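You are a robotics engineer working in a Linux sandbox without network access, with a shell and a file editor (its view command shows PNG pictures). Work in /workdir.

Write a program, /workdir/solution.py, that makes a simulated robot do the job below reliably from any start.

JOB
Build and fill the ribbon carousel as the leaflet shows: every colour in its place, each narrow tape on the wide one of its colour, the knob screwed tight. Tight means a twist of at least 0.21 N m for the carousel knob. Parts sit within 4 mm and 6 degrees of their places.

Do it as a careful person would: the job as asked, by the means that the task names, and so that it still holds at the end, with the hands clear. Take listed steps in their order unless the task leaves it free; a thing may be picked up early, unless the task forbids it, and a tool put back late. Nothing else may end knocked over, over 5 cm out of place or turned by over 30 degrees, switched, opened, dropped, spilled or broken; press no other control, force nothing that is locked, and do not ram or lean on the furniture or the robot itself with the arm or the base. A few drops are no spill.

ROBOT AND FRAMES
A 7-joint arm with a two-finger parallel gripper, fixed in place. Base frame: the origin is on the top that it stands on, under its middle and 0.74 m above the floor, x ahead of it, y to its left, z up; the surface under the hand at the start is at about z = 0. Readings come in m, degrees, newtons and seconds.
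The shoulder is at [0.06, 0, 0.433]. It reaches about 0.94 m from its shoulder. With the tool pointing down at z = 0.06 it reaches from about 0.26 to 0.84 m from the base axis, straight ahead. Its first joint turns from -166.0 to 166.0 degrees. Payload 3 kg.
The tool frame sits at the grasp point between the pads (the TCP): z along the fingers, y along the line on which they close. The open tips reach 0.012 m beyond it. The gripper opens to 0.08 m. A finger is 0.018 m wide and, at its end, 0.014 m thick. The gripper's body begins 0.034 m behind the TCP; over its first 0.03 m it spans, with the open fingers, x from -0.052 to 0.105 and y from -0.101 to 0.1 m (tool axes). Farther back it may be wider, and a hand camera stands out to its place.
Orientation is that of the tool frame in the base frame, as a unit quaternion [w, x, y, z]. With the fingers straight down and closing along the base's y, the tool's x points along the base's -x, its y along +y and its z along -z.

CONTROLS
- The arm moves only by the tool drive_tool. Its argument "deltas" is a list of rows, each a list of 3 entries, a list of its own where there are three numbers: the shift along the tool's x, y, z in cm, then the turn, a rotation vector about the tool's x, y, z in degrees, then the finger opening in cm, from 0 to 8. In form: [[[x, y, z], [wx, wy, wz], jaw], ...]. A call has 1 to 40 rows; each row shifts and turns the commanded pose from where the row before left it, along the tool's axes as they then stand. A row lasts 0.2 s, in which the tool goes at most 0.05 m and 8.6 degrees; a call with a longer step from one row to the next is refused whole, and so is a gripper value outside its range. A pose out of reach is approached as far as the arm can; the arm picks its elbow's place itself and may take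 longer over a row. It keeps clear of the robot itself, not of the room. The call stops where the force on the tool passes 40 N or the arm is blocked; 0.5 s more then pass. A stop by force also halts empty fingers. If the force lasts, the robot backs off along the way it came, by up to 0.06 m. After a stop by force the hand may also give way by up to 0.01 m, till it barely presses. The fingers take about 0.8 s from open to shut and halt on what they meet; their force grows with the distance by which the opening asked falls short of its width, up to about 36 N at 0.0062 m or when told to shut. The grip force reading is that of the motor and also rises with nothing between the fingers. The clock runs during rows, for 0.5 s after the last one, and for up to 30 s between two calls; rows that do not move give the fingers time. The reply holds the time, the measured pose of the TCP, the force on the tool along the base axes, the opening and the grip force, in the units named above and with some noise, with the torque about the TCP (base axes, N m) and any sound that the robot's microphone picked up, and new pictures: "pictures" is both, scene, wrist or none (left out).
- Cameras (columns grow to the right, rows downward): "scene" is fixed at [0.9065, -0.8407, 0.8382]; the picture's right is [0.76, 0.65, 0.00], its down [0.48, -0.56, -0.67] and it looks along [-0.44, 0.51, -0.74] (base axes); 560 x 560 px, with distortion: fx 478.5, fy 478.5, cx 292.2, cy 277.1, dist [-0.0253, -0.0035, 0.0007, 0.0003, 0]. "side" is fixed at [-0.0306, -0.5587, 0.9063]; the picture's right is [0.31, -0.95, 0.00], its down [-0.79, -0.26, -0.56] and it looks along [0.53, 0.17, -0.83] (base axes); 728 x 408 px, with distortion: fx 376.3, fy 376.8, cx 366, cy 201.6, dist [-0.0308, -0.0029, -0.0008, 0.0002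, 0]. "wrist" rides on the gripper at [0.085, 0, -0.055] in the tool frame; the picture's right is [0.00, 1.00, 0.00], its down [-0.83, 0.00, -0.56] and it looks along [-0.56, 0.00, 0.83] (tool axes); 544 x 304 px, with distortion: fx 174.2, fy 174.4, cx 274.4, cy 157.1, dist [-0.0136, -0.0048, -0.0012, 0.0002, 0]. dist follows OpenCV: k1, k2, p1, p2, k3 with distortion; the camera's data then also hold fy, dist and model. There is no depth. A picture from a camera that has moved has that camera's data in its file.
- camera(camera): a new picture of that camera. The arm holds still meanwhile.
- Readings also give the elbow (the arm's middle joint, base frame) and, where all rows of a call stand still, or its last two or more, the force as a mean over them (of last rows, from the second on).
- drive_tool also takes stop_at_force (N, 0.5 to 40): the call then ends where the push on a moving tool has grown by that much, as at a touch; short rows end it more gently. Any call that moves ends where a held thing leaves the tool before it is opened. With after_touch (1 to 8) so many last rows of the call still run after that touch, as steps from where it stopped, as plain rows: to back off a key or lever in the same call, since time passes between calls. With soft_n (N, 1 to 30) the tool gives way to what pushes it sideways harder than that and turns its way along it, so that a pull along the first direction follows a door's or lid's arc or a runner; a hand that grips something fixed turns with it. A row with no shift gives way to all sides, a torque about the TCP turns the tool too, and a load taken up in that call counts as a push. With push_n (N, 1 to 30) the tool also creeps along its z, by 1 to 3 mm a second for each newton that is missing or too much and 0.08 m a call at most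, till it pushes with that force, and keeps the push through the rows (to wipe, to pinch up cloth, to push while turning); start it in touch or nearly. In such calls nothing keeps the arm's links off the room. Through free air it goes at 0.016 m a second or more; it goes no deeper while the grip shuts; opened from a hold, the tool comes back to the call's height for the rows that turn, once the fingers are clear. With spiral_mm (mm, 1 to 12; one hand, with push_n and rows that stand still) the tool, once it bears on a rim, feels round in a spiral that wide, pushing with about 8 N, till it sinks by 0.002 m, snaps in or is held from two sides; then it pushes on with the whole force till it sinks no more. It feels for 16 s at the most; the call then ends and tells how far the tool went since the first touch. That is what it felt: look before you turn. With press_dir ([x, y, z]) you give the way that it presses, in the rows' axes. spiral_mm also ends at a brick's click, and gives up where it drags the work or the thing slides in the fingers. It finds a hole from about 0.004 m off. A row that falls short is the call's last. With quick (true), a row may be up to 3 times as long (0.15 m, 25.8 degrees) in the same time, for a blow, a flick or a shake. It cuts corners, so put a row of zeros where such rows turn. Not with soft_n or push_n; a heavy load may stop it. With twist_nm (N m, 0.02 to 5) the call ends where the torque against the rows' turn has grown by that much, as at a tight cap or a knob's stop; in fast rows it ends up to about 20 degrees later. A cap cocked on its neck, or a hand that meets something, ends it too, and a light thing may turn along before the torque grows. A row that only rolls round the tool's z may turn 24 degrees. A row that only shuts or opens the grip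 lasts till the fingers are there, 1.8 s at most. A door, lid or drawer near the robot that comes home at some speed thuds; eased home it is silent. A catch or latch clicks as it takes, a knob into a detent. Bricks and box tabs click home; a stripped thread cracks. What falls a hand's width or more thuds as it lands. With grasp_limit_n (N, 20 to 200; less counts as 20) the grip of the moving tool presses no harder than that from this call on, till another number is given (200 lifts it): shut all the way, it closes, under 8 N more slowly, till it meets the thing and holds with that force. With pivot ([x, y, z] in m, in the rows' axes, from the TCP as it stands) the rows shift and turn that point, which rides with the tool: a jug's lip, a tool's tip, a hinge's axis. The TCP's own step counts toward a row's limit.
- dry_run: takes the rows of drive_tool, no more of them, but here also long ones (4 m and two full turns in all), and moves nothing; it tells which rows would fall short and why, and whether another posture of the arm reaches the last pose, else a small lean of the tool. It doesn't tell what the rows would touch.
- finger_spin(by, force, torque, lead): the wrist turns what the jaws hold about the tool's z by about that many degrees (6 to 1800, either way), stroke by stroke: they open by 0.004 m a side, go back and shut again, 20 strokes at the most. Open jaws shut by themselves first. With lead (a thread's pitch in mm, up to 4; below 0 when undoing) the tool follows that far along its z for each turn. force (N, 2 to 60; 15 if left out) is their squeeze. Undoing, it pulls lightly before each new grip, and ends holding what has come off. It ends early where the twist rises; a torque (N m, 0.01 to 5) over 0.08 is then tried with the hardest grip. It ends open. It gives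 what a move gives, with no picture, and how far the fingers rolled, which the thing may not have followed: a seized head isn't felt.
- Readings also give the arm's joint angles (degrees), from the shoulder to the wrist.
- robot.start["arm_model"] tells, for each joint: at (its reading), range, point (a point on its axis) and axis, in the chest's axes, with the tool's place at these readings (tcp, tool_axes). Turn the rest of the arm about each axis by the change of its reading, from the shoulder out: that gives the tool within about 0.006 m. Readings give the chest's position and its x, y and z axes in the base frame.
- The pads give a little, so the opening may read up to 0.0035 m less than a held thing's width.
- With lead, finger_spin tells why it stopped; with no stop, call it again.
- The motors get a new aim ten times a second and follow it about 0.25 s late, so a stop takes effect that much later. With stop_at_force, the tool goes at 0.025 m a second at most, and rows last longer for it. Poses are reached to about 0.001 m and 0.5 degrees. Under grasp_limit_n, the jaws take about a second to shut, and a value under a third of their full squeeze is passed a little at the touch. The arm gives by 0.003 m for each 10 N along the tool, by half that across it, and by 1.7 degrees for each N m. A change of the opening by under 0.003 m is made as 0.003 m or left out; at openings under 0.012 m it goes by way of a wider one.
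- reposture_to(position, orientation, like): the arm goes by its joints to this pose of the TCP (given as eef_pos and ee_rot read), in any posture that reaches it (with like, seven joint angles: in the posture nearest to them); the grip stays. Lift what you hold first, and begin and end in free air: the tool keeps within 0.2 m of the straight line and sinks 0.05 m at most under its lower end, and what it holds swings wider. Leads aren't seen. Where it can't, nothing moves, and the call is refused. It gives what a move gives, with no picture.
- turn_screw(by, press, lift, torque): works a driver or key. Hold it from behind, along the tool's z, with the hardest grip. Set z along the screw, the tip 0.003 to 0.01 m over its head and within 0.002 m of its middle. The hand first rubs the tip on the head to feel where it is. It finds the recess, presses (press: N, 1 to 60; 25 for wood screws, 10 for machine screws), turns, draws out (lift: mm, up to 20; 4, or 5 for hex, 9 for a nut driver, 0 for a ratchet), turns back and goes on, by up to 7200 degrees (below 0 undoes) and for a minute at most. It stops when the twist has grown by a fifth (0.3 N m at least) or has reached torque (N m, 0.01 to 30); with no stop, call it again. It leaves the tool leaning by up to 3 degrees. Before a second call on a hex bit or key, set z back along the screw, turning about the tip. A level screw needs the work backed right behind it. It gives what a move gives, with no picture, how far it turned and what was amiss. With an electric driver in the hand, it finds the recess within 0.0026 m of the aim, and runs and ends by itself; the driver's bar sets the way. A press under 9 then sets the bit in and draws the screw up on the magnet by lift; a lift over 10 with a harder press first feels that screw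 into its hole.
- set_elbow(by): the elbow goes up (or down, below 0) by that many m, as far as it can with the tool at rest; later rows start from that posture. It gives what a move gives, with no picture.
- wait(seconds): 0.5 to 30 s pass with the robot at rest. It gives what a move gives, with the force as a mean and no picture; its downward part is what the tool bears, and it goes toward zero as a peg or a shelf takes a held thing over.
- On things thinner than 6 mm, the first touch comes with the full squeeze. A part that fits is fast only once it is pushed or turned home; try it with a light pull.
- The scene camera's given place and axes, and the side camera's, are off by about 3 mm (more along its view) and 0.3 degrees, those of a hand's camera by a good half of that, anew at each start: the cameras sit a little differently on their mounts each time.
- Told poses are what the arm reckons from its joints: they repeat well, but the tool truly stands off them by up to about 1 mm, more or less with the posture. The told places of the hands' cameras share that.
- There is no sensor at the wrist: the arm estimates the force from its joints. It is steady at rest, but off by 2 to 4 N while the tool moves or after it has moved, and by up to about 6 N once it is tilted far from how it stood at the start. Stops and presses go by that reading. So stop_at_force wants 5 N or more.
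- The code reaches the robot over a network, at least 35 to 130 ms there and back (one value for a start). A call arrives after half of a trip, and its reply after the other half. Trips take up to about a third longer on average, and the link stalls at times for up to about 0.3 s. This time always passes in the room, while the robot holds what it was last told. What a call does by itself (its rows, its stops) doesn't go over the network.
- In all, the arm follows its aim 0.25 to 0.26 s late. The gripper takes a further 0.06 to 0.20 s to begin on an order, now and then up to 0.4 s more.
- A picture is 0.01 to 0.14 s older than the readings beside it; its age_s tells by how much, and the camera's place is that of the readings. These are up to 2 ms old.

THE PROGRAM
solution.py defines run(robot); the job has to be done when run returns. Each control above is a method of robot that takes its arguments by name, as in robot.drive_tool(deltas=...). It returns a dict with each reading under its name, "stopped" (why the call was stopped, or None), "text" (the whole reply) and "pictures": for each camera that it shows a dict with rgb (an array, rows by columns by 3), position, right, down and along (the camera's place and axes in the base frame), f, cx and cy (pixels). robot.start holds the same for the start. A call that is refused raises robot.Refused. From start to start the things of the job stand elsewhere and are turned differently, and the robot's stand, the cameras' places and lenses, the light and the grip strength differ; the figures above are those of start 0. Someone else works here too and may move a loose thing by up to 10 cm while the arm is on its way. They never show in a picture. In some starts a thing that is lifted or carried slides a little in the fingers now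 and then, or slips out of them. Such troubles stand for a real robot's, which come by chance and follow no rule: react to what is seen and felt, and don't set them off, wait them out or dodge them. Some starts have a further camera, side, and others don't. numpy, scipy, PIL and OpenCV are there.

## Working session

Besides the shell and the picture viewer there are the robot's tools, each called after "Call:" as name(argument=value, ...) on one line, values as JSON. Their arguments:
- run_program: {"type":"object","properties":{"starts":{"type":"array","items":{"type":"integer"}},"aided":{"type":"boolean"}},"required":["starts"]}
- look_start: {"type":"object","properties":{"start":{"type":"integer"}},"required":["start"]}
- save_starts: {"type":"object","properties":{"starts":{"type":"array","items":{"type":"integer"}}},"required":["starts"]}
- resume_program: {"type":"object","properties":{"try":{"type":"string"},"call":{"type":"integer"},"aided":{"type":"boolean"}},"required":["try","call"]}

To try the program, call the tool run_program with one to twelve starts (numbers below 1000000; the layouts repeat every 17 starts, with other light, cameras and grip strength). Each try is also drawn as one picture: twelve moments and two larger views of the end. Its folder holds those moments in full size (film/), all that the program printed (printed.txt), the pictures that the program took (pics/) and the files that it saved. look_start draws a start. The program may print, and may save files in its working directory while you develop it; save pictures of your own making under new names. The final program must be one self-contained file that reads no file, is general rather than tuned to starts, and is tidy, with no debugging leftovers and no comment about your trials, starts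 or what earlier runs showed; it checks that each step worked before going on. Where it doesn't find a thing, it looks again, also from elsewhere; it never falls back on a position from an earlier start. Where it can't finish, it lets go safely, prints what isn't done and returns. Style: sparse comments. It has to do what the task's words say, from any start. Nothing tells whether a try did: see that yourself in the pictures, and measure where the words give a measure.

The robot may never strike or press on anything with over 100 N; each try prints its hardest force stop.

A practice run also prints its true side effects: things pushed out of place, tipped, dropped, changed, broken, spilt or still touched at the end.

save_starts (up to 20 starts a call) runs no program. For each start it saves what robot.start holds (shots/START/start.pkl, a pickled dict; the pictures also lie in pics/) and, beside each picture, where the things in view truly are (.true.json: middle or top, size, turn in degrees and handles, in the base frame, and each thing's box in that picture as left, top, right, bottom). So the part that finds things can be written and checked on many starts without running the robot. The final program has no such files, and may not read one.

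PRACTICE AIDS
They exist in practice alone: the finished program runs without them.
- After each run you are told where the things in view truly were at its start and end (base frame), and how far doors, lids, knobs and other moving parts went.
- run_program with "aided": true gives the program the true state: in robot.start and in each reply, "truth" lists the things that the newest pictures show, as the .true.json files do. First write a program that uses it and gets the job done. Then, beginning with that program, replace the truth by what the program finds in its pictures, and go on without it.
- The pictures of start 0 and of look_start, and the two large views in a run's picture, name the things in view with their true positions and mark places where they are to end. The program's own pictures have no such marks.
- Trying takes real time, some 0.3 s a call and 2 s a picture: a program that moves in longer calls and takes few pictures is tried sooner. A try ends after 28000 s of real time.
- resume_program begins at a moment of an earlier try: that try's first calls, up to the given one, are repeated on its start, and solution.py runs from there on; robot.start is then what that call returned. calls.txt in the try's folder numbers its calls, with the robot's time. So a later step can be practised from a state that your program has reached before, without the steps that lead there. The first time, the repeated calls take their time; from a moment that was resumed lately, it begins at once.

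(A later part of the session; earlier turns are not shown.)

```bash
cd /workdir; cat > util.py <<'E'
import json,glob,pickle,numpy as np,cv2
def load(s): return pickle.load(open(f'/workdir/shots/{s}/start.pkl','rb'))
def truth(s):
    seen={}
    for f in glob.glob(f'/workdir/shots/{s}/pics/*.true.json'):
        for t in json.load(open(f))['things']:
            seen[(t['name'],tuple(t['centre']))]=t
    return list(seen.values())
def kit(s):
    dw=[t for t in truth(s) if 'dowel' in t['name']]
    c=np.mean([t['centre'][:2] for t in dw],0); a=np.radians(dw[0]['yaw'])
    R=np.array([[np.cos(a),-np.sin(a),0],[np.sin(a),np.cos(a),0],[0,0,1]])
    return np.r_[c,0],R
def axes(p):
    R=np.array([p['right'],p['down'],p['along']],float); u,_,v=np.linalg.svd(R); return u@v
def proj(p,X):
    c=(np.asarray(X,float)-p['position'])@axes(p).T
    x,y=c[...,0]/c[...,2],c[...,1]/c[...,2]; k1,k2,p1,p2,k3=p['dist']; r=x*x+y*y; g=1+k1*r+k2*r*r
    return np.stack([p['f']*(x*g+2*p1*x*y+p2*(r+2*x*x))+p['cx'],p['fy']*(y*g+p1*(r+2*y*y)+2*p2*x*y)+p['cy']],-1)
def ray(p,uv):
    K=np.array([[p['f'],0,p['cx']],[0,p['fy'],p['cy']],[0,0,1]])
    n=cv2.undistortPoints(np.array(uv,float).reshape(-1,1,2),K,np.array(p['dist'],float)).reshape(-1,2)
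    d=np.c_[n,np.ones(len(n))]@axes(p); return d/np.linalg.norm(d,axis=1)[:,None]
def tri(obs):
    A=np.zeros((3,3));b=np.zeros(3)
    for p,uv in obs:
        d=ray(p,uv)[0];M=np.eye(3)-np.outer(d,d);A+=M;b+=M@p['position']
    return np.linalg.solve(A,b)
def onz(p,uv,z):
    d=ray(p,uv);return p['position']+d*((z-p['position'][2])/d[:,2])[:,None]
def warp(p,O,U,V,w,h):
    g=np.stack(np.meshgrid(np.arange(w),np.arange(h)),-1)
    X=O+g[...,:1]*U+g[...,1:]*V
    uv=proj(p,X).astype(np.float32)
    return cv2.remap(p['rgb'],uv[...,0],uv[...,1],cv2.INTER_CUBIC)
def save(n,im): cv2.imwrite(f'/workdir/view/{n}.png',np.ascontiguousarray(im[...,::-1]))
E
python3 -c "
from util import *
d=load(0)['pictures'];a,b=d['scene'],d['side']
for n,u,v in [('TL',(325.5,117),(177,183)),('TR',(489,196),(276,67)),('BL',(282.5,231),(247,254)),('rodtop',(291,258),(337,192))]:
    print(n,tri([(a,u),(b,v)]))
print(onz(a,(420,322),0.0),onz(a,(282.5,231),0.0))
ims=[]
for s in range(17):
    c,R=kit(s);p=load(s)['pictures']['scene']
    ims.append(warp(p,c+R@[-.5,.35,.009],R@[.001,0,0],R@[0,-.001,0],1000,520).astype(float))
save('ortho',np.median(ims,0).astype(np.uint8))
"
```

```text
TL [ 0.30059906 -0.01683893  0.26052446]
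TR [ 0.72103653 -0.05124527  0.26563669]
BL [ 0.28323731 -0.13341705 -0.0087733 ]
rodtop [ 0.46053932 -0.32177231  0.13938607]
[[ 0.71210194 -0.18452574  0.        ]] [[ 0.29131565 -0.15947556  0.        ]]
```

View /workdir/view/ortho.png

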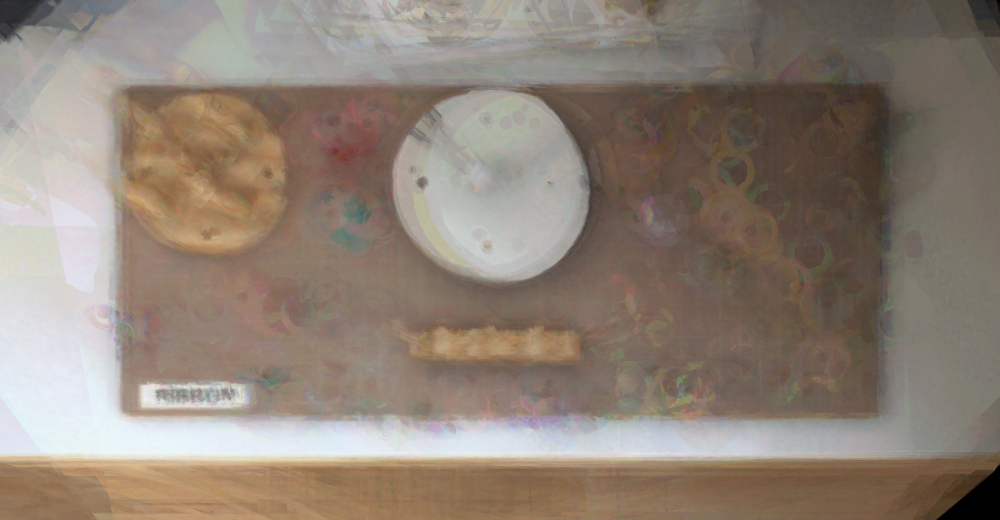

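```bash
cd /workdir; cat > dev.py <<'E'
import numpy as np, pickle, math
from scipy.spatial.transform import Rotation as Rot
DOWN=np.diag([-1.,1,-1])
def rz(a): return Rot.from_euler('z',a,degrees=True).as_matrix()
def down(yaw): return rz(yaw)@DOWN
def quatR(q): return Rot.from_quat([q[1],q[2],q[3],q[0]]).as_matrix()
class Arm:
    def __init__(s,robot):
        s.r=robot; s.take(robot.start); s.jaw=s.last['opening']*100; s.n=0
    def take(s,o):
        s.last=o; s.p=np.array(o['eef_pos']); s.R=quatR(o['ee_rot']); return o
    def rows(s,p,R,jaw,step=.045,p0=None,R0=None):
        p0=s.p if p0 is None else p0; R0=s.R if R0 is None else R0
        w=Rot.from_matrix(R0.T@R).as_rotvec(degrees=True)
        n=max(1,math.ceil(max(np.linalg.norm(p-p0)/step,np.linalg.norm(w)/8.4)))
        out=[];Rc=R0
        for i in range(n):
            out.append([list(Rc.T@(p-p0)/n*100),list(w/n),jaw]); Rc=Rc@Rot.from_rotvec(w/n,degrees=True).as_matrix()
        return out
    def move(s,p,R=None,jaw=None,step=.045,**k):
        p=np.array(p,float); R=s.R if R is None else R
        if jaw is not None: s.jaw=jaw*100
        rows=s.rows(p,R,s.jaw,step)
        for i in range(0,len(rows),40):
            o=s.take(s.r.drive_tool(deltas=rows[i:i+40],**k))
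            if o['stopped']: break
        print('move',np.round(p,4),'err',np.round((s.p-p)*1000,1),np.round(Rot.from_matrix(s.R@R.T).as_rotvec(degrees=True),2),'F',o['force'],'op',o['opening'],o['finger_force'],o['stopped'],'t',o['time'])
        return o
    def grip(s,jaw,**k):
        s.jaw=jaw*100
        o=s.take(s.r.drive_tool(deltas=[[[0,0,0],[0,0,0],s.jaw]],**k)); print('grip',o['opening'],o['finger_force'],o['force'],o['eef_pos'],o['stopped']); return o
    def shot(s,name,cam='wrist'):
        o=s.r.camera(camera=cam); p=dict(o['pictures'][cam]); p['tcp']=s.p.copy(); p['R']=s.R.copy(); p['truth']=o.get('truth')
        pickle.dump(p,open(f'shot_{name}.pkl','wb')); return p
E
cat > solution.py <<'E'
import sys; sys.path.insert(0,'/workdir')
from dev import *
def run(robot):
    a=Arm(robot)
    print(robot.start.get('truth'))
    B=np.array([.4605,-.318,0])
    a.move([.46,-.33,.35],down(0)); print(a.last['text']); o=robot.camera(camera='wrist'); print(o['text'],o.keys())
    a.shot('high0')
    a.move([.46,-.33,.35],down(90)); a.shot('high90')
    n=np.array([-.07,-.89,.455]); u=np.array([.997,-.08,0]); v=np.cross(n,u)
    C=np.array([.506,-.103,.131])
    R=rz(85.5)@Rot.from_euler('y',-29,degrees=True).as_matrix()@DOWN
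    al=R@[-.56,0,.83]; print(al)
    def look(c,d): return c-al*d-R@[.085,0,-.055]
    a.move(look(C+v*.04,.22),R); a.shot('leaf')
    for i,(x,y) in enumerate([(-.11,.06),(0,.06),(.11,.06),(.11,.02),(0,.02),(-.11,.02)]):
        a.move(look(C+u*x+v*y,.14),R); a.shot(f'leaf{i}')
    a.move([.46,-.33,.25],down(90))
    for y in (90,0,-90):
        a.move(B+[0,0,.17],down(y)); a.shot(f'base{y}')
    a.move([.17,-.303,.17],down(-90))
    a.move([.17,-.303,.09],down(-90)); a.shot('deck')
    a.move([.17,-.303,.17],down(-90))
    a.move([.39,-.55,.17],down(-90))
    a.move([.39,-.55,.07],down(-90)); a.shot('knob')
    a.move([.55,-.56,.10],down(-90))
    a.move([.55,-.56,.06],down(-90)); a.shot('sleeve')
    a.move([.55,-.56,.15],down(-90))
    a.move([.7,-.35,.15],down(0)); a.shot('tapes')
E
```

```text
(no output)
```

Call:
run_program(starts=[0], aided=true)

```text
start 0: the program ran to its end; ended at 39 s after 39 calls; force stops 0; side effects: none; picture: runs/003_start0/film.png
truly, at the start (base frame, m): spool dowel middle [0.393, -0.478, 0.038], turned 0.0 degrees; ribbon spool middle [0.31, -0.268, 0.022], turned 0.0 degrees; spool dowel middle [0.438, -0.478, 0.038], turned 0.0 degrees; ribbon spool middle [0.591, -0.438, 0.022], turned -89.0 degrees; spool dowel middle [0.483, -0.478, 0.038], turned 0.0 degrees; ribbon spool middle [0.61, -0.268, 0.022], turned 0.0 degrees; spool dowel middle [0.528, -0.478, 0.038], turned 0.0 degrees; ribbon spool middle [0.31, -0.358, 0.022], turned 0.0 degrees; carousel deck middle [0.17, -0.303, 0.035], turned 0.0 degrees; wide washi tape roll middle [0.708, -0.362, 0.022], turned 95.0 degrees; narrow washi tape roll middle [0.336, -0.547, 0.015], turned 96.0 degrees; wide washi tape roll middle [0.151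, -0.467, 0.022], turned 151.0 degrees; narrow washi tape roll middle [0.854, -0.263, 0.013], turned 19.0 degrees; wide washi tape roll middle [0.69, -0.241, 0.022], turned -79.0 degrees; narrow washi tape roll middle [0.785, -0.204, 0.014], turned 4.0 degrees; wide washi tape roll middle [0.755, -0.479, 0.022], turned 29.0 degrees
truly, at the end (base frame, m): spool dowel middle [0.393, -0.478, 0.038], turned 0.0 degrees; ribbon spool middle [0.31, -0.268, 0.022], turned 0.0 degrees; spool dowel middle [0.438, -0.478, 0.038], turned 0.0 degrees; ribbon spool middle [0.591, -0.438, 0.022], turned -89.0 degrees; spool dowel middle [0.483, -0.478, 0.038], turned 0.0 degrees; ribbon spool middle [0.61, -0.268, 0.022], turned 0.0 degrees; spool dowel middle [0.528, -0.478, 0.038], turned 0.0 degrees; ribbon spool middle [0.31, -0.358, 0.022], turned 0.0 degrees; carousel deck middle [0.17, -0.303, 0.035], turned 0.0 degrees; wide washi tape roll middle [0.708, -0.362, 0.022], turned 95.0 degrees; narrow washi tape roll middle [0.336, -0.547, 0.015], turned 96.0 degrees; wide washi tape roll middle [0.151, -0.467, 0.022], turned 151.0 degrees; narrow washi tape roll middle [0.854, -0.263, 0.013], turned 19.0 degrees; wide washi tape roll middle [0.69, -0.241, 0.022], turned -79.0 degrees; narrow washi tape roll middle [0.785, -0.204, 0.014], turned 4.0 degrees; wide washi tape roll middle [0.755, -0.479, 0.022], turned 29.0 degrees
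[1.0, -0.0001, 0.0], [0.0001, 1.0, 0.0], [0.0, 0.0, 1.0]]
taken dict_keys(['stopped', 'text', 'taken', 'truth', 'pictures'])
move [ 0.46 -0.33  0.35] err [ 0.5  0.9 -0.2] [-0.08  0.08  0.  ] F [-0.2, -0.5, 1.3] op 0.08 0.0 None t 5.1
[ 0.06999956  0.88942873 -0.45444097]
move [ 0.5    -0.1798  0.2598] err [-0.1 -0.2  0.1] [-0.41 -0.24 -0.  ] F [0.3, -1.1, 0.1] op 0.08 0.1 None t 6.7
move [ 0.3966 -0.0908  0.2413] err [0.3 0.1 0.5] [ 0.02 -0.   -0.02] F [0.3, 0.1, 0.1] op 0.08 0.0 None t 8.2
move [ 0.5063 -0.0996  0.2413] err [ 0.2  0.3 -0.6] [0.03 0.31 0.06] F [-1.5, -0.3, 0.6] op 0.08 0.1 None t 9.5
move [ 0.616  -0.1084  0.2413] err [ 0.5 -0.9 -0.3] [0.03 0.31 0.06] F [-0.8, -1.0, 1.2] op 0.08 0.1 None t 10.8
move [ 0.6145 -0.1266  0.2056] err [ 0.1 -0.2  1.2] [ 0.51 -0.38  0.05] F [-0.7, -0.3, 0.8] op 0.08 0.1 None t 11.6
move [ 0.5049 -0.1178  0.2056] err [-1.3  0.9 -0.9] [-0.25 -0.36 -0.2 ] F [0.9, 0.0, 0.1] op 0.08 0.1 None t 12.9
move [ 0.3952 -0.109   0.2056] err [0.7 0.8 1. ] [-0.08  0.14 -0.23] F [-1.9, 0.1, 0.4] op 0.08 0.1 None t 14.2
move [ 0.46 -0.33  0.25] err [ 1.1 -0.5  0.1] [ 0.16 -0.    0.08] F [-0.7, 0.5, 1.0] op 0.08 0.0 None t 16.2
move [ 0.4605 -0.318   0.17  ] err [-0.8  0.2 -0.4] [-0.24  0.08  0.16] F [-2.0, -0.6, -0.3] op 0.08 0.0 None t 17.2
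move [ 0.4605 -0.318   0.17  ] err [ 0.5  0.1 -0.3] [-0.11 -0.23 -0.23] F [-1.1, 0.8, 0.9] op 0.08 0.0 None t 20.1
move [ 0.4605 -0.318   0.17  ] err [ 1.   0.3 -0.5] [-0.08  0.24  0.16] F [-1.5, 0.5, 1.3] op 0.08 0.0 None t 22.9
move [ 0.17  -0.303  0.17 ] err [ 0.  -0.4  0. ] [0.16 0.   0.08] F [0.0, 0.3, 1.3] op 0.08 0.1 None t 25.0
move [ 0.17  -0.303  0.09 ] err [ 0.1 -0.6  0.3] [0.16 0.16 0.08] F [-2.7, -0.6, 2.0] op 0.08 0.1 None t 26.2
move [ 0.17  -0.303  0.17 ] err [0.1 0.8 0. ] [-0.16 -0.   -0.  ] F [-1.1, 0.7, 0.5] op 0.08 0.0 None t 27.5
move [ 0.39 -0.55  0.17] err [-1.4 -0.8 -0.2] [-0.16 -0.   -0.  ] F [-1.3, 0.5, 0.9] op 0.08 0.1 None t 29.8
move [ 0.39 -0.55  0.07] err [ 1.2 -0.3  0.4] [-0.08 -0.08 -0.  ] F [0.2, -0.4, 1.0] op 0.08 0.0 None t 31.0
move [ 0.55 -0.56  0.1 ] err [-1.2  0.   0.3] [ 0.24 -0.08 -0.16] F [0.1, 0.6, 0.6] op 0.08 0.0 None t 33.3
move [ 0.55 -0.56  0.06] err [ 0.9 -0.3 -0.7] [-0.08  0.24 -0.16] F [-0.8, 0.4, 1.1] op 0.08 0.1 None t 34.8
move [ 0.55 -0.56  0.15] err [-0.3  0.5  0.4] [ 0.08 -0.4   0.4 ] F [-0.2, 0.4, 0.6] op 0.08 0.2 None t 36.1
move [ 0.7  -0.35  0.15] err [ 1.5 -0.2 -1.5] [-0.23  0.23 -0.23] F [-0.7, 0.5, -0.2] op 0.08 0.1 None t 38.9
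```

```bash
cd /workdir; ls runs/003_start0 runs/003_start0/*/ | head -80 | tr '\n' ' '; head -c 1500 runs/003_start0/calls.txt; grep -v "^\[{" runs/003_start0/printed.txt | head -20; python3 -c "
from util import *
L=lambda n:pickle.load(open(f'runs/003_start0/shot_{n}.pkl','rb'))
up=lambda n,f=3:cv2.resize(L(n)['rgb'],None,fx=f,fy=f,interpolation=cv2.INTER_CUBIC)
save('a',up('leaf'))
save('b',np.vstack([np.hstack([up('leaf0',2)[:,100:-100],up('leaf2',2)[:,100:-100]]),np.hstack([up('leaf5',2)[:,100:-100],up('leaf3',2)[:,100:-100]])]))
"
```

```text
runs/003_start0: calls.txt film film.png pics printed.txt shot_base-90.pkl shot_base0.pkl shot_base90.pkl shot_deck.pkl shot_high0.pkl shot_high90.pkl shot_knob.pkl shot_leaf.pkl shot_leaf0.pkl shot_leaf1.pkl shot_leaf2.pkl shot_leaf3.pkl shot_leaf4.pkl shot_leaf5.pkl shot_sleeve.pkl shot_tapes.pkl solution.py  runs/003_start0/film/: 00_0s.png 01_5s.png 02_5s.png 03_11s.png 04_16s.png 05_16s.png 06_23s.png 07_23s.png 08_30s.png 09_35s.png 10_35s.png 11_39s.png  runs/003_start0/pics/: 000_scene.json 000_scene.png 000_side.json 000_side.png 000_wrist.json 000_wrist.png 002_wrist.json 002_wrist.png 003_wrist.json 003_wrist.png 006_wrist.json 006_wrist.png 008_wrist.json 008_wrist.png 010_wrist.json 010_wrist.png 012_wrist.json 012_wrist.png 015_wrist.json 015_wrist.png 017_wrist.json 017_wrist.png 019_wrist.json 019_wrist.png 021_wrist.json 021_wrist.png 025_wrist.json 025_wrist.png 027_wrist.json 027_wrist.png 030_wrist.json 030_wrist.png 033_wrist.json 033_wrist.png 038_wrist.json 038_wrist.png 041_wrist.json 041_wrist.png 045_wrist.json 045_wrist.png 1 2.0 s drive_tool
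2 2.1 s camera
3 2.3 s camera
4 5.1 s drive_tool
5 5.2 s camera
6 6.7 s drive_tool
7 6.8 s camera
8 8.2 s drive_tool
9 8.3 s camera
10 9.5 s drive_tool
11 9.6 s camera
12 10.8 s drive_tool
13 10.8 s camera
14 11.6 s drive_tool
15 11.7 s camera
16 12.9 s drive_tool
17 13.0 s camera
18 14.2 s drive_tool
19 14.3 s camera
20 16.2 s drive_tool
21 17.2 s drive_tool
22 17.3 s camera
23 20.1 s drive_tool
24 20.2 s camera
25 22.9 s drive_tool
26 23.0 s camera
27 25.0 s drive_tool
28 26.2 s drive_tool
29 26.3 s camera
30 27.5 s drive_tool
31 29.8 s drive_tool
32 31.0 s drive_tool
33 31.1 s camera
34 33.3 s drive_tool
35 34.8 s drive_tool
36 34.9 s camera
37 36.1 s drive_tool
38 38.9 s drive_tool
39 39.0 s camera
move [ 0.46 -0.33  0.35] err [-0.4 -0.9 -0.1] [0.23 0.   0.  ] F [-1.8, 0.2, -0.1] op 0.08 0.0 None t 2.0
time: 2.0
eef_pos: [0.4596, -0.3309, 0.3499]
ee_rot: [0.0, 0.0, 1.0, 0.002]
force: [-1.8, 0.2, -0.1]
ft_torque: [-0.12, -0.03, -0.09]
opening: 0.08
finger_force: 0.0
joint angles: [-16.9, 1.0, -22.8, 130.2, 0.7, 49.1, -40.2]
elbow: [0.129, -0.0542, 0.748]
joints allow a turn about the tool's z of: [150.0, -160.0]
chest position: [0.0, -0.0001, 0.433]
chest axes: [[1.0, -0.0001, 0.0], [0.0001, 1.0, 0.0], [0.0, 0.0, 1.0]]
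taken dict_keys(['stopped', 'text', 'taken', 'truth', 'pictures'])
move [ 0.46 -0.33  0.35] err [ 0.5  0.9 -0.2] [-0.08  0.08  0.  ] F [-0.2, -0.5, 1.3] op 0.08 0.0 None t 5.1
[ 0.06999956  0.88942873 -0.45444097]
move [ 0.5    -0.1798  0.2598] err [-0.1 -0.2  0.1] [-0.41 -0.24 -0.  ] F [0.3, -1.1, 0.1] op 0.08 0.1 None t 6.7
move [ 0.3966 -0.0908  0.2413] err [0.3 0.1 0.5] [ 0.02 -0.   -0.02] F [0.3, 0.1, 0.1] op 0.08 0.0 None t 8.2
move [ 0.5063 -0.0996  0.2413] err [ 0.2  0.3 -0.6] [0.03 0.31 0.06] F [-1.5, -0.3, 0.6] op 0.08 0.1 None t 9.5
move [ 0.616  -0.1084  0.2413] err [ 0.5 -0.9 -0.3] [0.03 0.31 0.06] F [-0.8, -1.0, 1.2] op 0.08 0.1 None t 10.8
```

View /workdir/view/b.png

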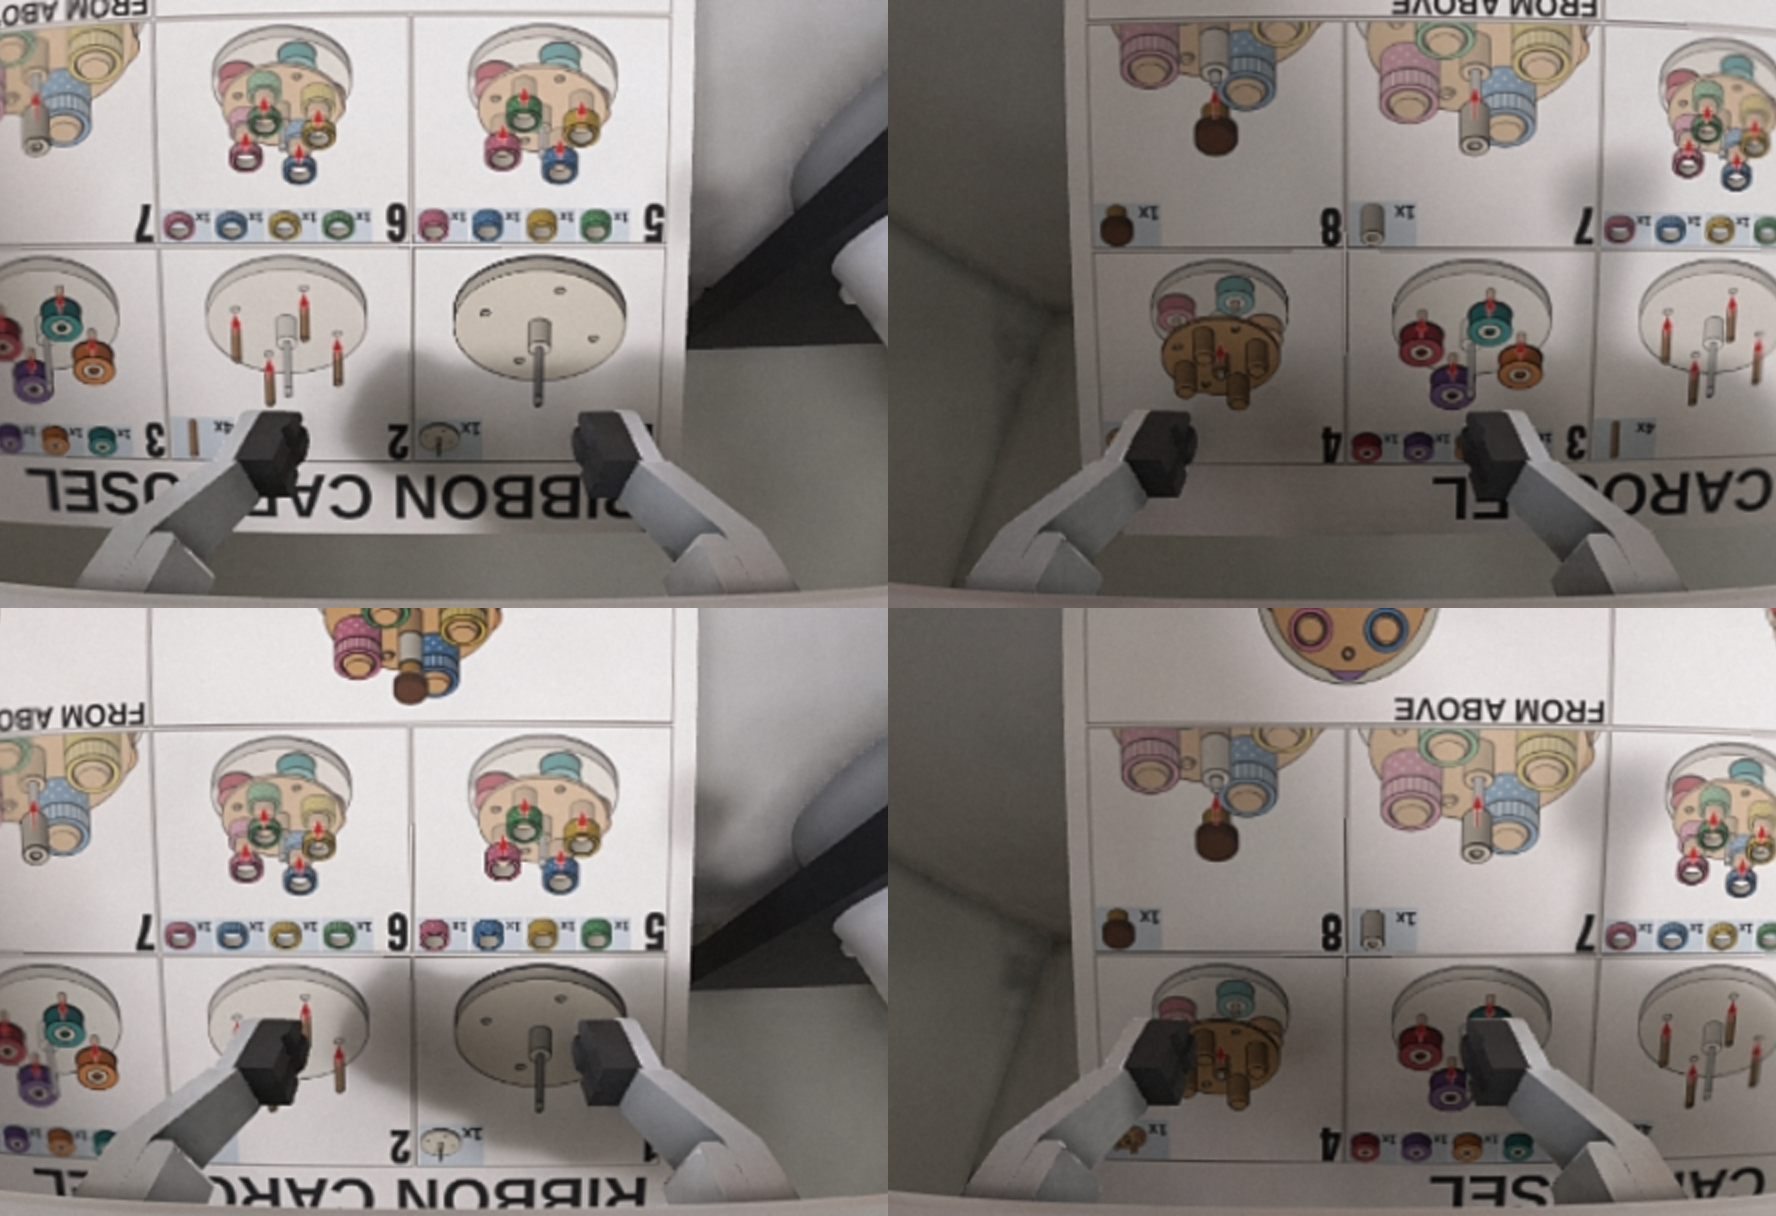

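```bash
cd /workdir; python3 -c "
from util import *
L=lambda n:pickle.load(open(f'runs/003_start0/shot_{n}.pkl','rb'))
up=lambda n,f=3:cv2.resize(L(n)['rgb'],None,fx=f,fy=f,interpolation=cv2.INTER_CUBIC)
a=up('leaf',3)[::-1,::-1][150:,250:1400]
save('a',np.clip(a*1.3,0,255).astype(np.uint8))
save('b',np.vstack([np.hstack([up('base0',2)[:,100:-100],up('deck',2)[:,100:-100]]),np.hstack([up('knob',2)[:,100:-100],up('sleeve',2)[:,100:-100]])]))
"
```

```text
(no output)
```

View /workdir/view/a.png

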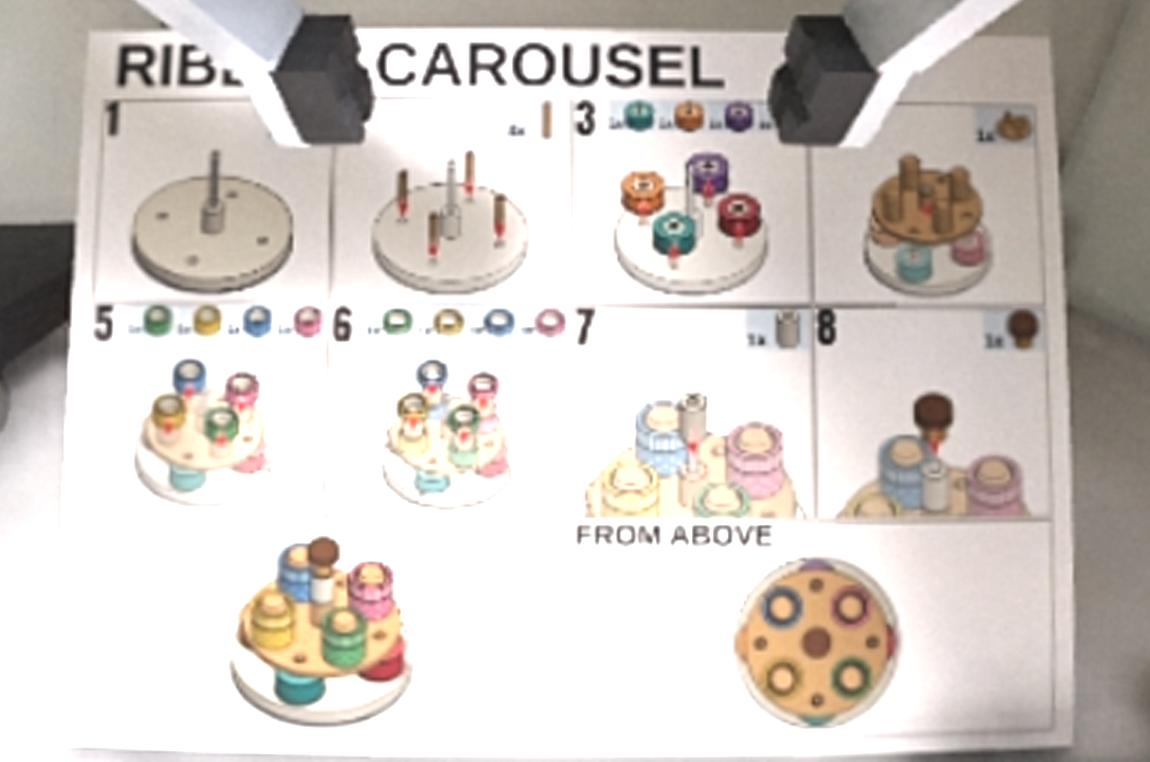

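View /workdir/view/b.png

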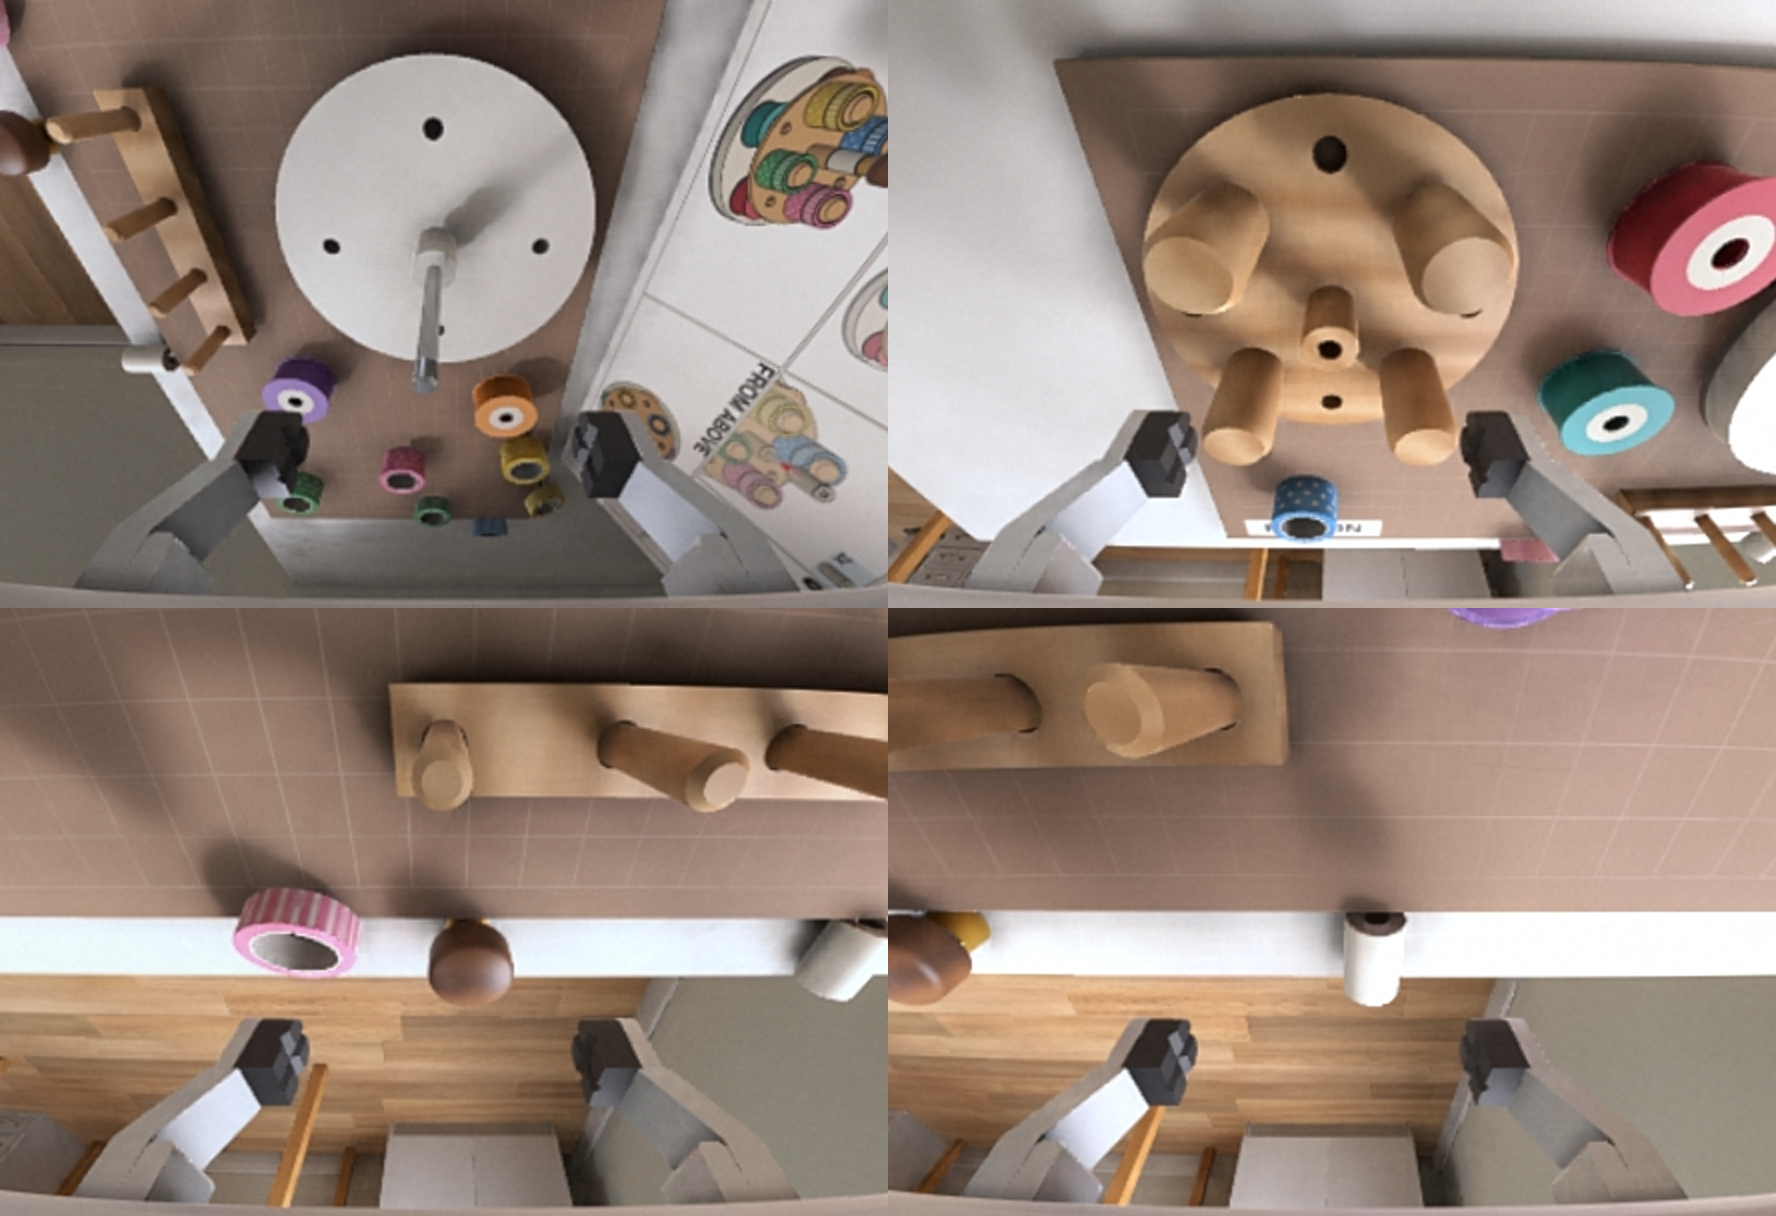

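```bash
cd /workdir; cat > leaf.py <<'E'
from util import *
from scipy.optimize import least_squares
# leaflet template from start 0, then located in the other starts with SIFT
W=np.array([.42,.297])
p=load(0)['pictures']['scene']
BL=np.array([.2913,-.1595,.0]);BR=np.array([.7121,-.1845,0]);u=(BR-BL)/np.linalg.norm(BR-BL);n=np.array([-u[1],u[0],0])
lean=np.radians(27);v=n*np.sin(lean)+[0,0,np.cos(lean)]
T=warp(p,BL+v*.297,u*.001,-v*.001,420,297)
out=[]
for s in range(17):
    c,R=kit(s);q=load(s)['pictures']['scene'];B=c+R@[0,.16,0]
    def im(x,k=4):
        U=R@[np.cos(x[2]),np.sin(x[2]),0];N=np.array([-U[1],U[0],0]);V=N*np.sin(lean)+[0,0,np.cos(lean)]
        return warp(q,B+R@[x[0],x[1],0]-U*.21+V*.297,U*.001,-V*.001,420,297)
    def hp(a): 
        g=np.log(a.astype(np.float32).mean(2)+10);return np.clip(cv2.GaussianBlur(g,(0,0),3)-cv2.GaussianBlur(g,(0,0),12),-.2,.2)
    t=hp(T);best=None
    for y in np.arange(.1,.24,.008):
        for a in np.radians(np.arange(-15,16,3)):
            U=R@[np.cos(a),np.sin(a),0];N=np.array([-U[1],U[0],0]);V=N*np.sin(lean)+[0,0,np.cos(lean)]
            big=warp(q,B+R@[0,y,0]-U*.31+V*.297,U*.001,-V*.001,620,297)
            m=cv2.matchTemplate(hp(big),t,cv2.TM_CCOEFF_NORMED)[0];i=m.argmax()
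            if best is None or m[i]>best[0]: best=(m[i],(i-100)*.001*np.cos(a),y+(i-100)*.001*np.sin(a),a)
    print(s,np.round(best[:3],3),np.degrees(best[3]).round())
    a=im(best[1:]).astype(float); a=np.clip(a/np.percentile(a,70,axis=(0,1))*220,0,255).astype(np.uint8)
    out.append(np.hstack([cv2.resize(a[30:120,210:320],(154,126)),cv2.resize(a[205:295,260:370],(154,126))]))
out+=[out[0]*0]*3
save('a',np.vstack([np.hstack(out[i:i+5]) for i in range(0,20,5)]))
for s in range(17):
    print(s,[(t['name'][0],round(float(np.hypot(t['centre'][0]-.06,t['centre'][1])),3),t['tilt']) for t in truth(s) if not .24<np.hypot(t['centre'][0]-.06,t['centre'][1])<.77])
E
python3 leaf.py
```

```text
0 [0.968 0.041 0.146] -3.0
1 [ 0.706 -0.037  0.164] 0.0
2 [ 0.863 -0.049  0.132] 0.0
3 [ 0.708 -0.052  0.143] -3.0
4 [0.342 0.03  0.167] 6.0
5 [ 0.434 -0.018  0.165] -3.0
6 [0.507 0.054 0.154] 6.0
7 [0.912 0.043 0.152] 6.0
8 [0.923 0.075 0.152] 3.0
9 [ 0.842 -0.021  0.132] 0.0
10 [0.413 0.042 0.178] -3.0
11 [0.786 0.041 0.184] -6.0
12 [0.479 0.1   0.161] 3.0
13 [ 0.798 -0.072  0.167] -9.0
14 [0.851 0.051 0.156] 9.0
15 [ 0.49  -0.003  0.164] 3.0
16 [0.82  0.032 0.162] -3.0
0 [('n', 0.836, 16), ('w', 0.844, 0)]
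1 []
2 [('r', 0.836, 0), ('n', 0.775, 15), ('n', 0.789, 0)]
3 [('c', 0.225, 0)]
4 [('w', 0.771, 0), ('n', 0.209, 0), ('w', 0.202, 0)]
5 [('r', 0.842, 0), ('r', 0.844, 0)]
6 [('w', 0.785, 17), ('w', 0.817, 0)]
7 [('c', 0.225, 0), ('w', 0.815, 0)]
8 [('w', 0.806, 0), ('w', 0.824, 0), ('w', 0.77, 0)]
9 [('c', 0.225, 0), ('n', 0.806, 18), ('w', 0.811, 0)]
10 [('n', 0.225, 0), ('w', 0.156, 19)]
11 [('c', 0.225, 0), ('n', 0.801, 20)]
12 []
13 [('r', 0.791, 17), ('r', 0.783, 0), ('w', 0.844, 0)]
14 [('r', 0.816, 0), ('n', 0.781, 0)]
15 [('w', 0.801, 0), ('w', 0.787, 0)]
16 [('c', 0.227, 0), ('w', 0.826, 0), ('w', 0.836, 22)]
```

View /workdir/view/a.png

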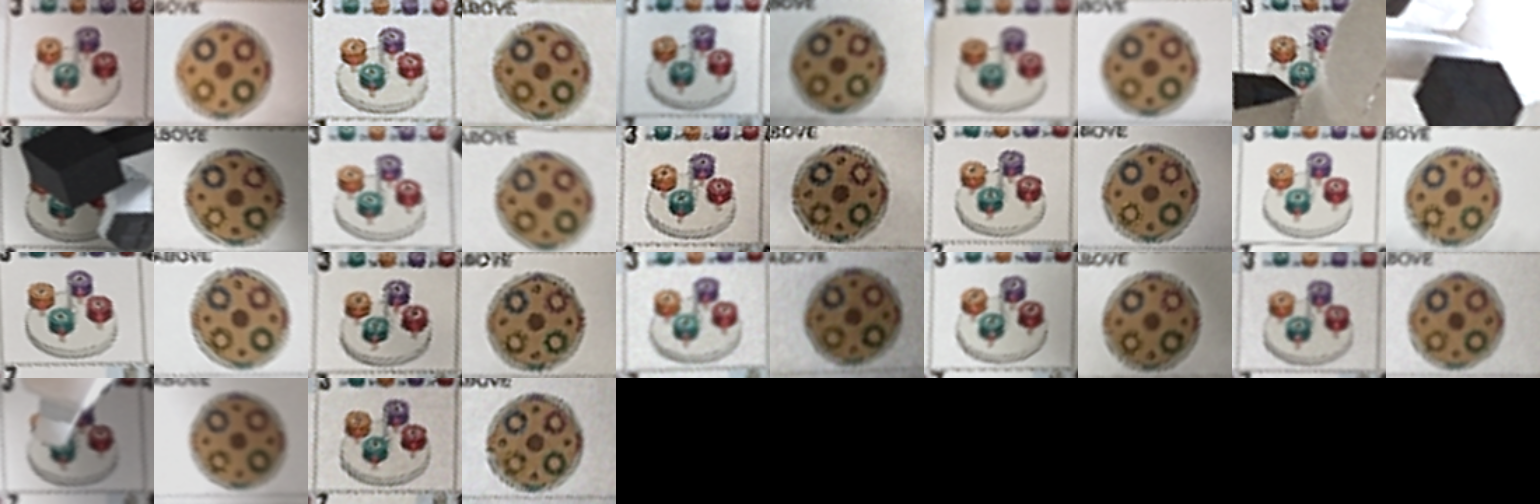

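```bash
cd /workdir
cat > kin.py <<'E'
from util import *
from scipy.spatial.transform import Rotation as Rot
from scipy.optimize import least_squares
m=load(0)['arm_model'];C=np.array([0,0,.433])
P=np.array(m['point'])+C;A=np.array(m['axis']);A/=np.linalg.norm(A,axis=1)[:,None];rg=np.array(m['range'])
def fk(q):
    R=np.eye(3);t=np.zeros(3);pts=[]
    for i in range(7):
        pts.append(R@P[i]+t)
        r=Rot.from_rotvec(A[i]*np.radians(q[i]-m['at'][i])).as_matrix()
        t=t+R@(P[i]-r@P[i]);R=R@r
    return R@(m['tcp']+C)+t,R@np.array(m['tool_axes']).T,np.array(pts)
def ik(p,R,q0):
    def f(q):
        a,b,_=fk(q);return np.r_[(a-p)*1000,Rot.from_matrix(b@R.T).as_rotvec(degrees=True)*5,q[2]*1e-3]
    r=least_squares(f,q0,bounds=(rg[:,0],rg[:,1]));return r.x,np.linalg.norm(r.fun[:6])
if __name__=='__main__':
    for r,z in [(.844,.022),(.838,.028),(.836,.015),(.82,.02),(.80,.02),(.78,.02),(.76,.02),(.838,.12),(.156,.02),(.156,.12),(.2,.02),(.2,.15),(.225,.04)]:
        s=''
        for t in ([0,10,20,25,30,35,40,45] if r>.5 else [0,-5,-10,-15,-20]):
            R=Rot.from_euler('y',-t,degrees=True).as_matrix()@np.diag([-1.,1,-1])
            q,e=ik(np.array([.06+r,0,z]),R,np.array([0,50,0,70,0,50,0.]) if r>.5 else np.array([0,10,0,160,0,10,0.]))
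            s+=f' | t{t} e{e:.0f} q4={q[3]:.0f} q6={q[5]:.0f}'
        print(r,z,s)
    p=load(15)['pictures']['scene'];print(onz(p,[(217,362),(398,272)],.027),kit(15),[(t['name'][:6],t['centre']) for t in truth(15)])
E
python3 kin.py
```

```text
0.844 0.022  | t0 e55 q4=27 q6=56 | t10 e32 q4=27 q6=47 | t20 e13 q4=27 q6=37 | t25 e6 q4=27 q6=31 | t30 e0 q4=30 q6=24 | t35 e0 q4=39 q6=13 | t40 e0 q4=41 q6=6 | t45 e0 q4=40 q6=-0
0.838 0.028  | t0 e48 q4=27 q6=57 | t10 e25 q4=27 q6=48 | t20 e6 q4=27 q6=38 | t25 e0 q4=35 q6=28 | t30 e0 q4=44 q6=18 | t35 e0 q4=48 q6=10 | t40 e0 q4=49 q6=2 | t45 e0 q4=49 q6=-4
0.836 0.015  | t0 e50 q4=27 q6=56 | t10 e27 q4=27 q6=47 | t20 e8 q4=27 q6=37 | t25 e1 q4=27 q6=31 | t30 e0 q4=40 q6=18 | t35 e0 q4=44 q6=10 | t40 e0 q4=46 q6=3 | t45 e0 q4=45 q6=-3
0.82 0.02  | t0 e35 q4=27 q6=58 | t10 e12 q4=27 q6=49 | t20 e0 q4=44 q6=30 | t25 e0 q4=51 q6=20 | t30 e0 q4=55 q6=12 | t35 e0 q4=57 q6=4 | t40 e0 q4=58 q6=-3 | t45 e0 q4=57 q6=-9
0.8 0.02  | t0 e19 q4=27 q6=59 | t10 e0 q4=41 q6=43 | t20 e0 q4=58 q6=23 | t25 e0 q4=62 q6=14 | t30 e0 q4=65 q6=6 | t35 e0 q4=67 q6=-1 | t40 e0 q4=67 q6=-8 | t45 e0 q4=67 q6=-14
0.78 0.02  | t0 e2 q4=27 q6=61 | t10 e0 q4=57 q6=35 | t20 e0 q4=68 q6=18 | t25 e0 q4=71 q6=10 | t30 e0 q4=73 q6=2 | t35 e0 q4=74 q6=-5 | t40 e0 q4=75 q6=-12 | t45 e0 q4=74 q6=-18
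0.76 0.02  | t0 e0 q4=52 q6=50 | t10 e0 q4=67 q6=30 | t20 e0 q4=76 q6=14 | t25 e0 q4=78 q6=6 | t30 e0 q4=80 q6=-2 | t35 e0 q4=81 q6=-9 | t40 e0 q4=81 q6=-16 | t45 e0 q4=81 q6=-22
0.838 0.12  | t0 e32 q4=27 q6=66 | t10 e6 q4=27 q6=57 | t20 e0 q4=53 q6=34 | t25 e0 q4=60 q6=24 | t30 e0 q4=64 q6=16 | t35 e0 q4=67 q6=8 | t40 e0 q4=69 q6=0 | t45 e0 q4=70 q6=-7
0.156 0.02  | t0 e35 q4=173 q6=-33 | t-5 e14 q4=173 q6=-33 | t-10 e0 q4=173 q6=-30 | t-15 e0 q4=171 q6=-20 | t-20 e0 q4=170 q6=-11
0.156 0.12  | t0 e0 q4=165 q6=2 | t-5 e0 q4=170 q6=3 | t-10 e0 q4=158 q6=-10 | t-15 e10 q4=174 q6=43 | t-20 e0 q4=174 q6=57
0.2 0.02  | t0 e15 q4=170 q6=-33 | t-5 e0 q4=170 q6=-30 | t-10 e0 q4=168 q6=-21 | t-15 e0 q4=167 q6=-11 | t-20 e0 q4=165 q6=-3
0.2 0.15  | t0 e0 q4=174 q6=-3 | t-5 e15 q4=174 q6=35 | t-10 e5 q4=174 q6=62 | t-15 e0 q4=173 q6=107 | t-20 e0 q4=169 q6=92
0.225 0.04  | t0 e0 q4=171 q6=-32 | t-5 e0 q4=170 q6=-22 | t-10 e0 q4=168 q6=-13 | t-15 e0 q4=166 q6=-4 | t-20 e0 q4=164 q6=4
[[ 0.45912995 -0.08646408  0.027     ]
 [ 0.79564634  0.13671698  0.027     ]] (array([0.628  , 0.02275, 0.     ]), array([[ 0.70710678, -0.70710678,  0.        ],
       [ 0.70710678,  0.70710678,  0.        ],
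       [ 0.        ,  0.        ,  1.        ]])) [('spool ', [0.58, -0.025, 0.038]), ('ribbon', [0.374, 0.073, 0.022]), ('spool ', [0.612, 0.007, 0.038]), ('ribbon', [0.591, 0.286, 0.022]), ('spool ', [0.644, 0.039, 0.038]), ('ribbon', [0.629, 0.419, 0.019]), ('spool ', [0.676, 0.07, 0.038]), ('ribbon', [0.415, -0.233, 0.022]), ('carous', [0.299, -0.059, 0.035]), ('wide w', [0.783, 0.345, 0.022]), ('narrow', [0.423, 0.001, 0.017]), ('wide w', [0.484, -0.176, 0.022]), ('narrow', [0.731, 0.222, 0.017]), ('wide w', [0.807, 0.249, 0.022]), ('narrow', [0.622, -0.048, 0.017]), ('wide w', [0.563, -0.112, 0.022])]
```

```bash
cd /workdir; cat > solution.py <<'E'
import sys; sys.path.insert(0,'/workdir')
from dev import *
def run(robot):
    a=Arm(robot)
    B=np.array([.515,.136,0])
    a.move([.45,.15,.33],down(15))
    for y in (165,105,45,-15,-75):
        a.move(B+[0,0,.17],down(y)); a.shot(f'base{y}')
    for y in (-75,45,135):
        a.move(B+[0,0,.2],down(y))
        a.move(B+rz(y)@[-.07,0,.13],down(y)); a.shot(f'basel{y}')
        a.move(B+[0,0,.2],down(y))
    a.move(B+[0,0,.2],down(45))
    def visit(name,p,zs,yaws,back=0.0):
        p=np.r_[p,0]
        for y in yaws:
            a.move(p+[0,0,.14],down(y))
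            for z in zs:
                a.move(p+[0,0,z]+rz(y)@[-back,0,0],down(y)); a.shot(f'{name}_{y}_{int(z*1000)}')
        a.move(p+[0,0,.14])
    visit('deck',[.299,-.059],[.085],[45,0,-90])
    visit('knob',[.459,-.0865],[.09,.045],[-100,-45,10])
    visit('narrow',[.423,.001],[.055],[10,-45])
    visit('wide',[.484,-.176],[.055],[-45,45])
    visit('spool',[.415,-.233],[.055],[45,-45])
    visit('dowel',[.612,.007],[.09],[-45,45,135])
    visit('sleeve',[.7956,.1367],[.09,.045],[135,45,-45])
E
```

```text
(no output)
```

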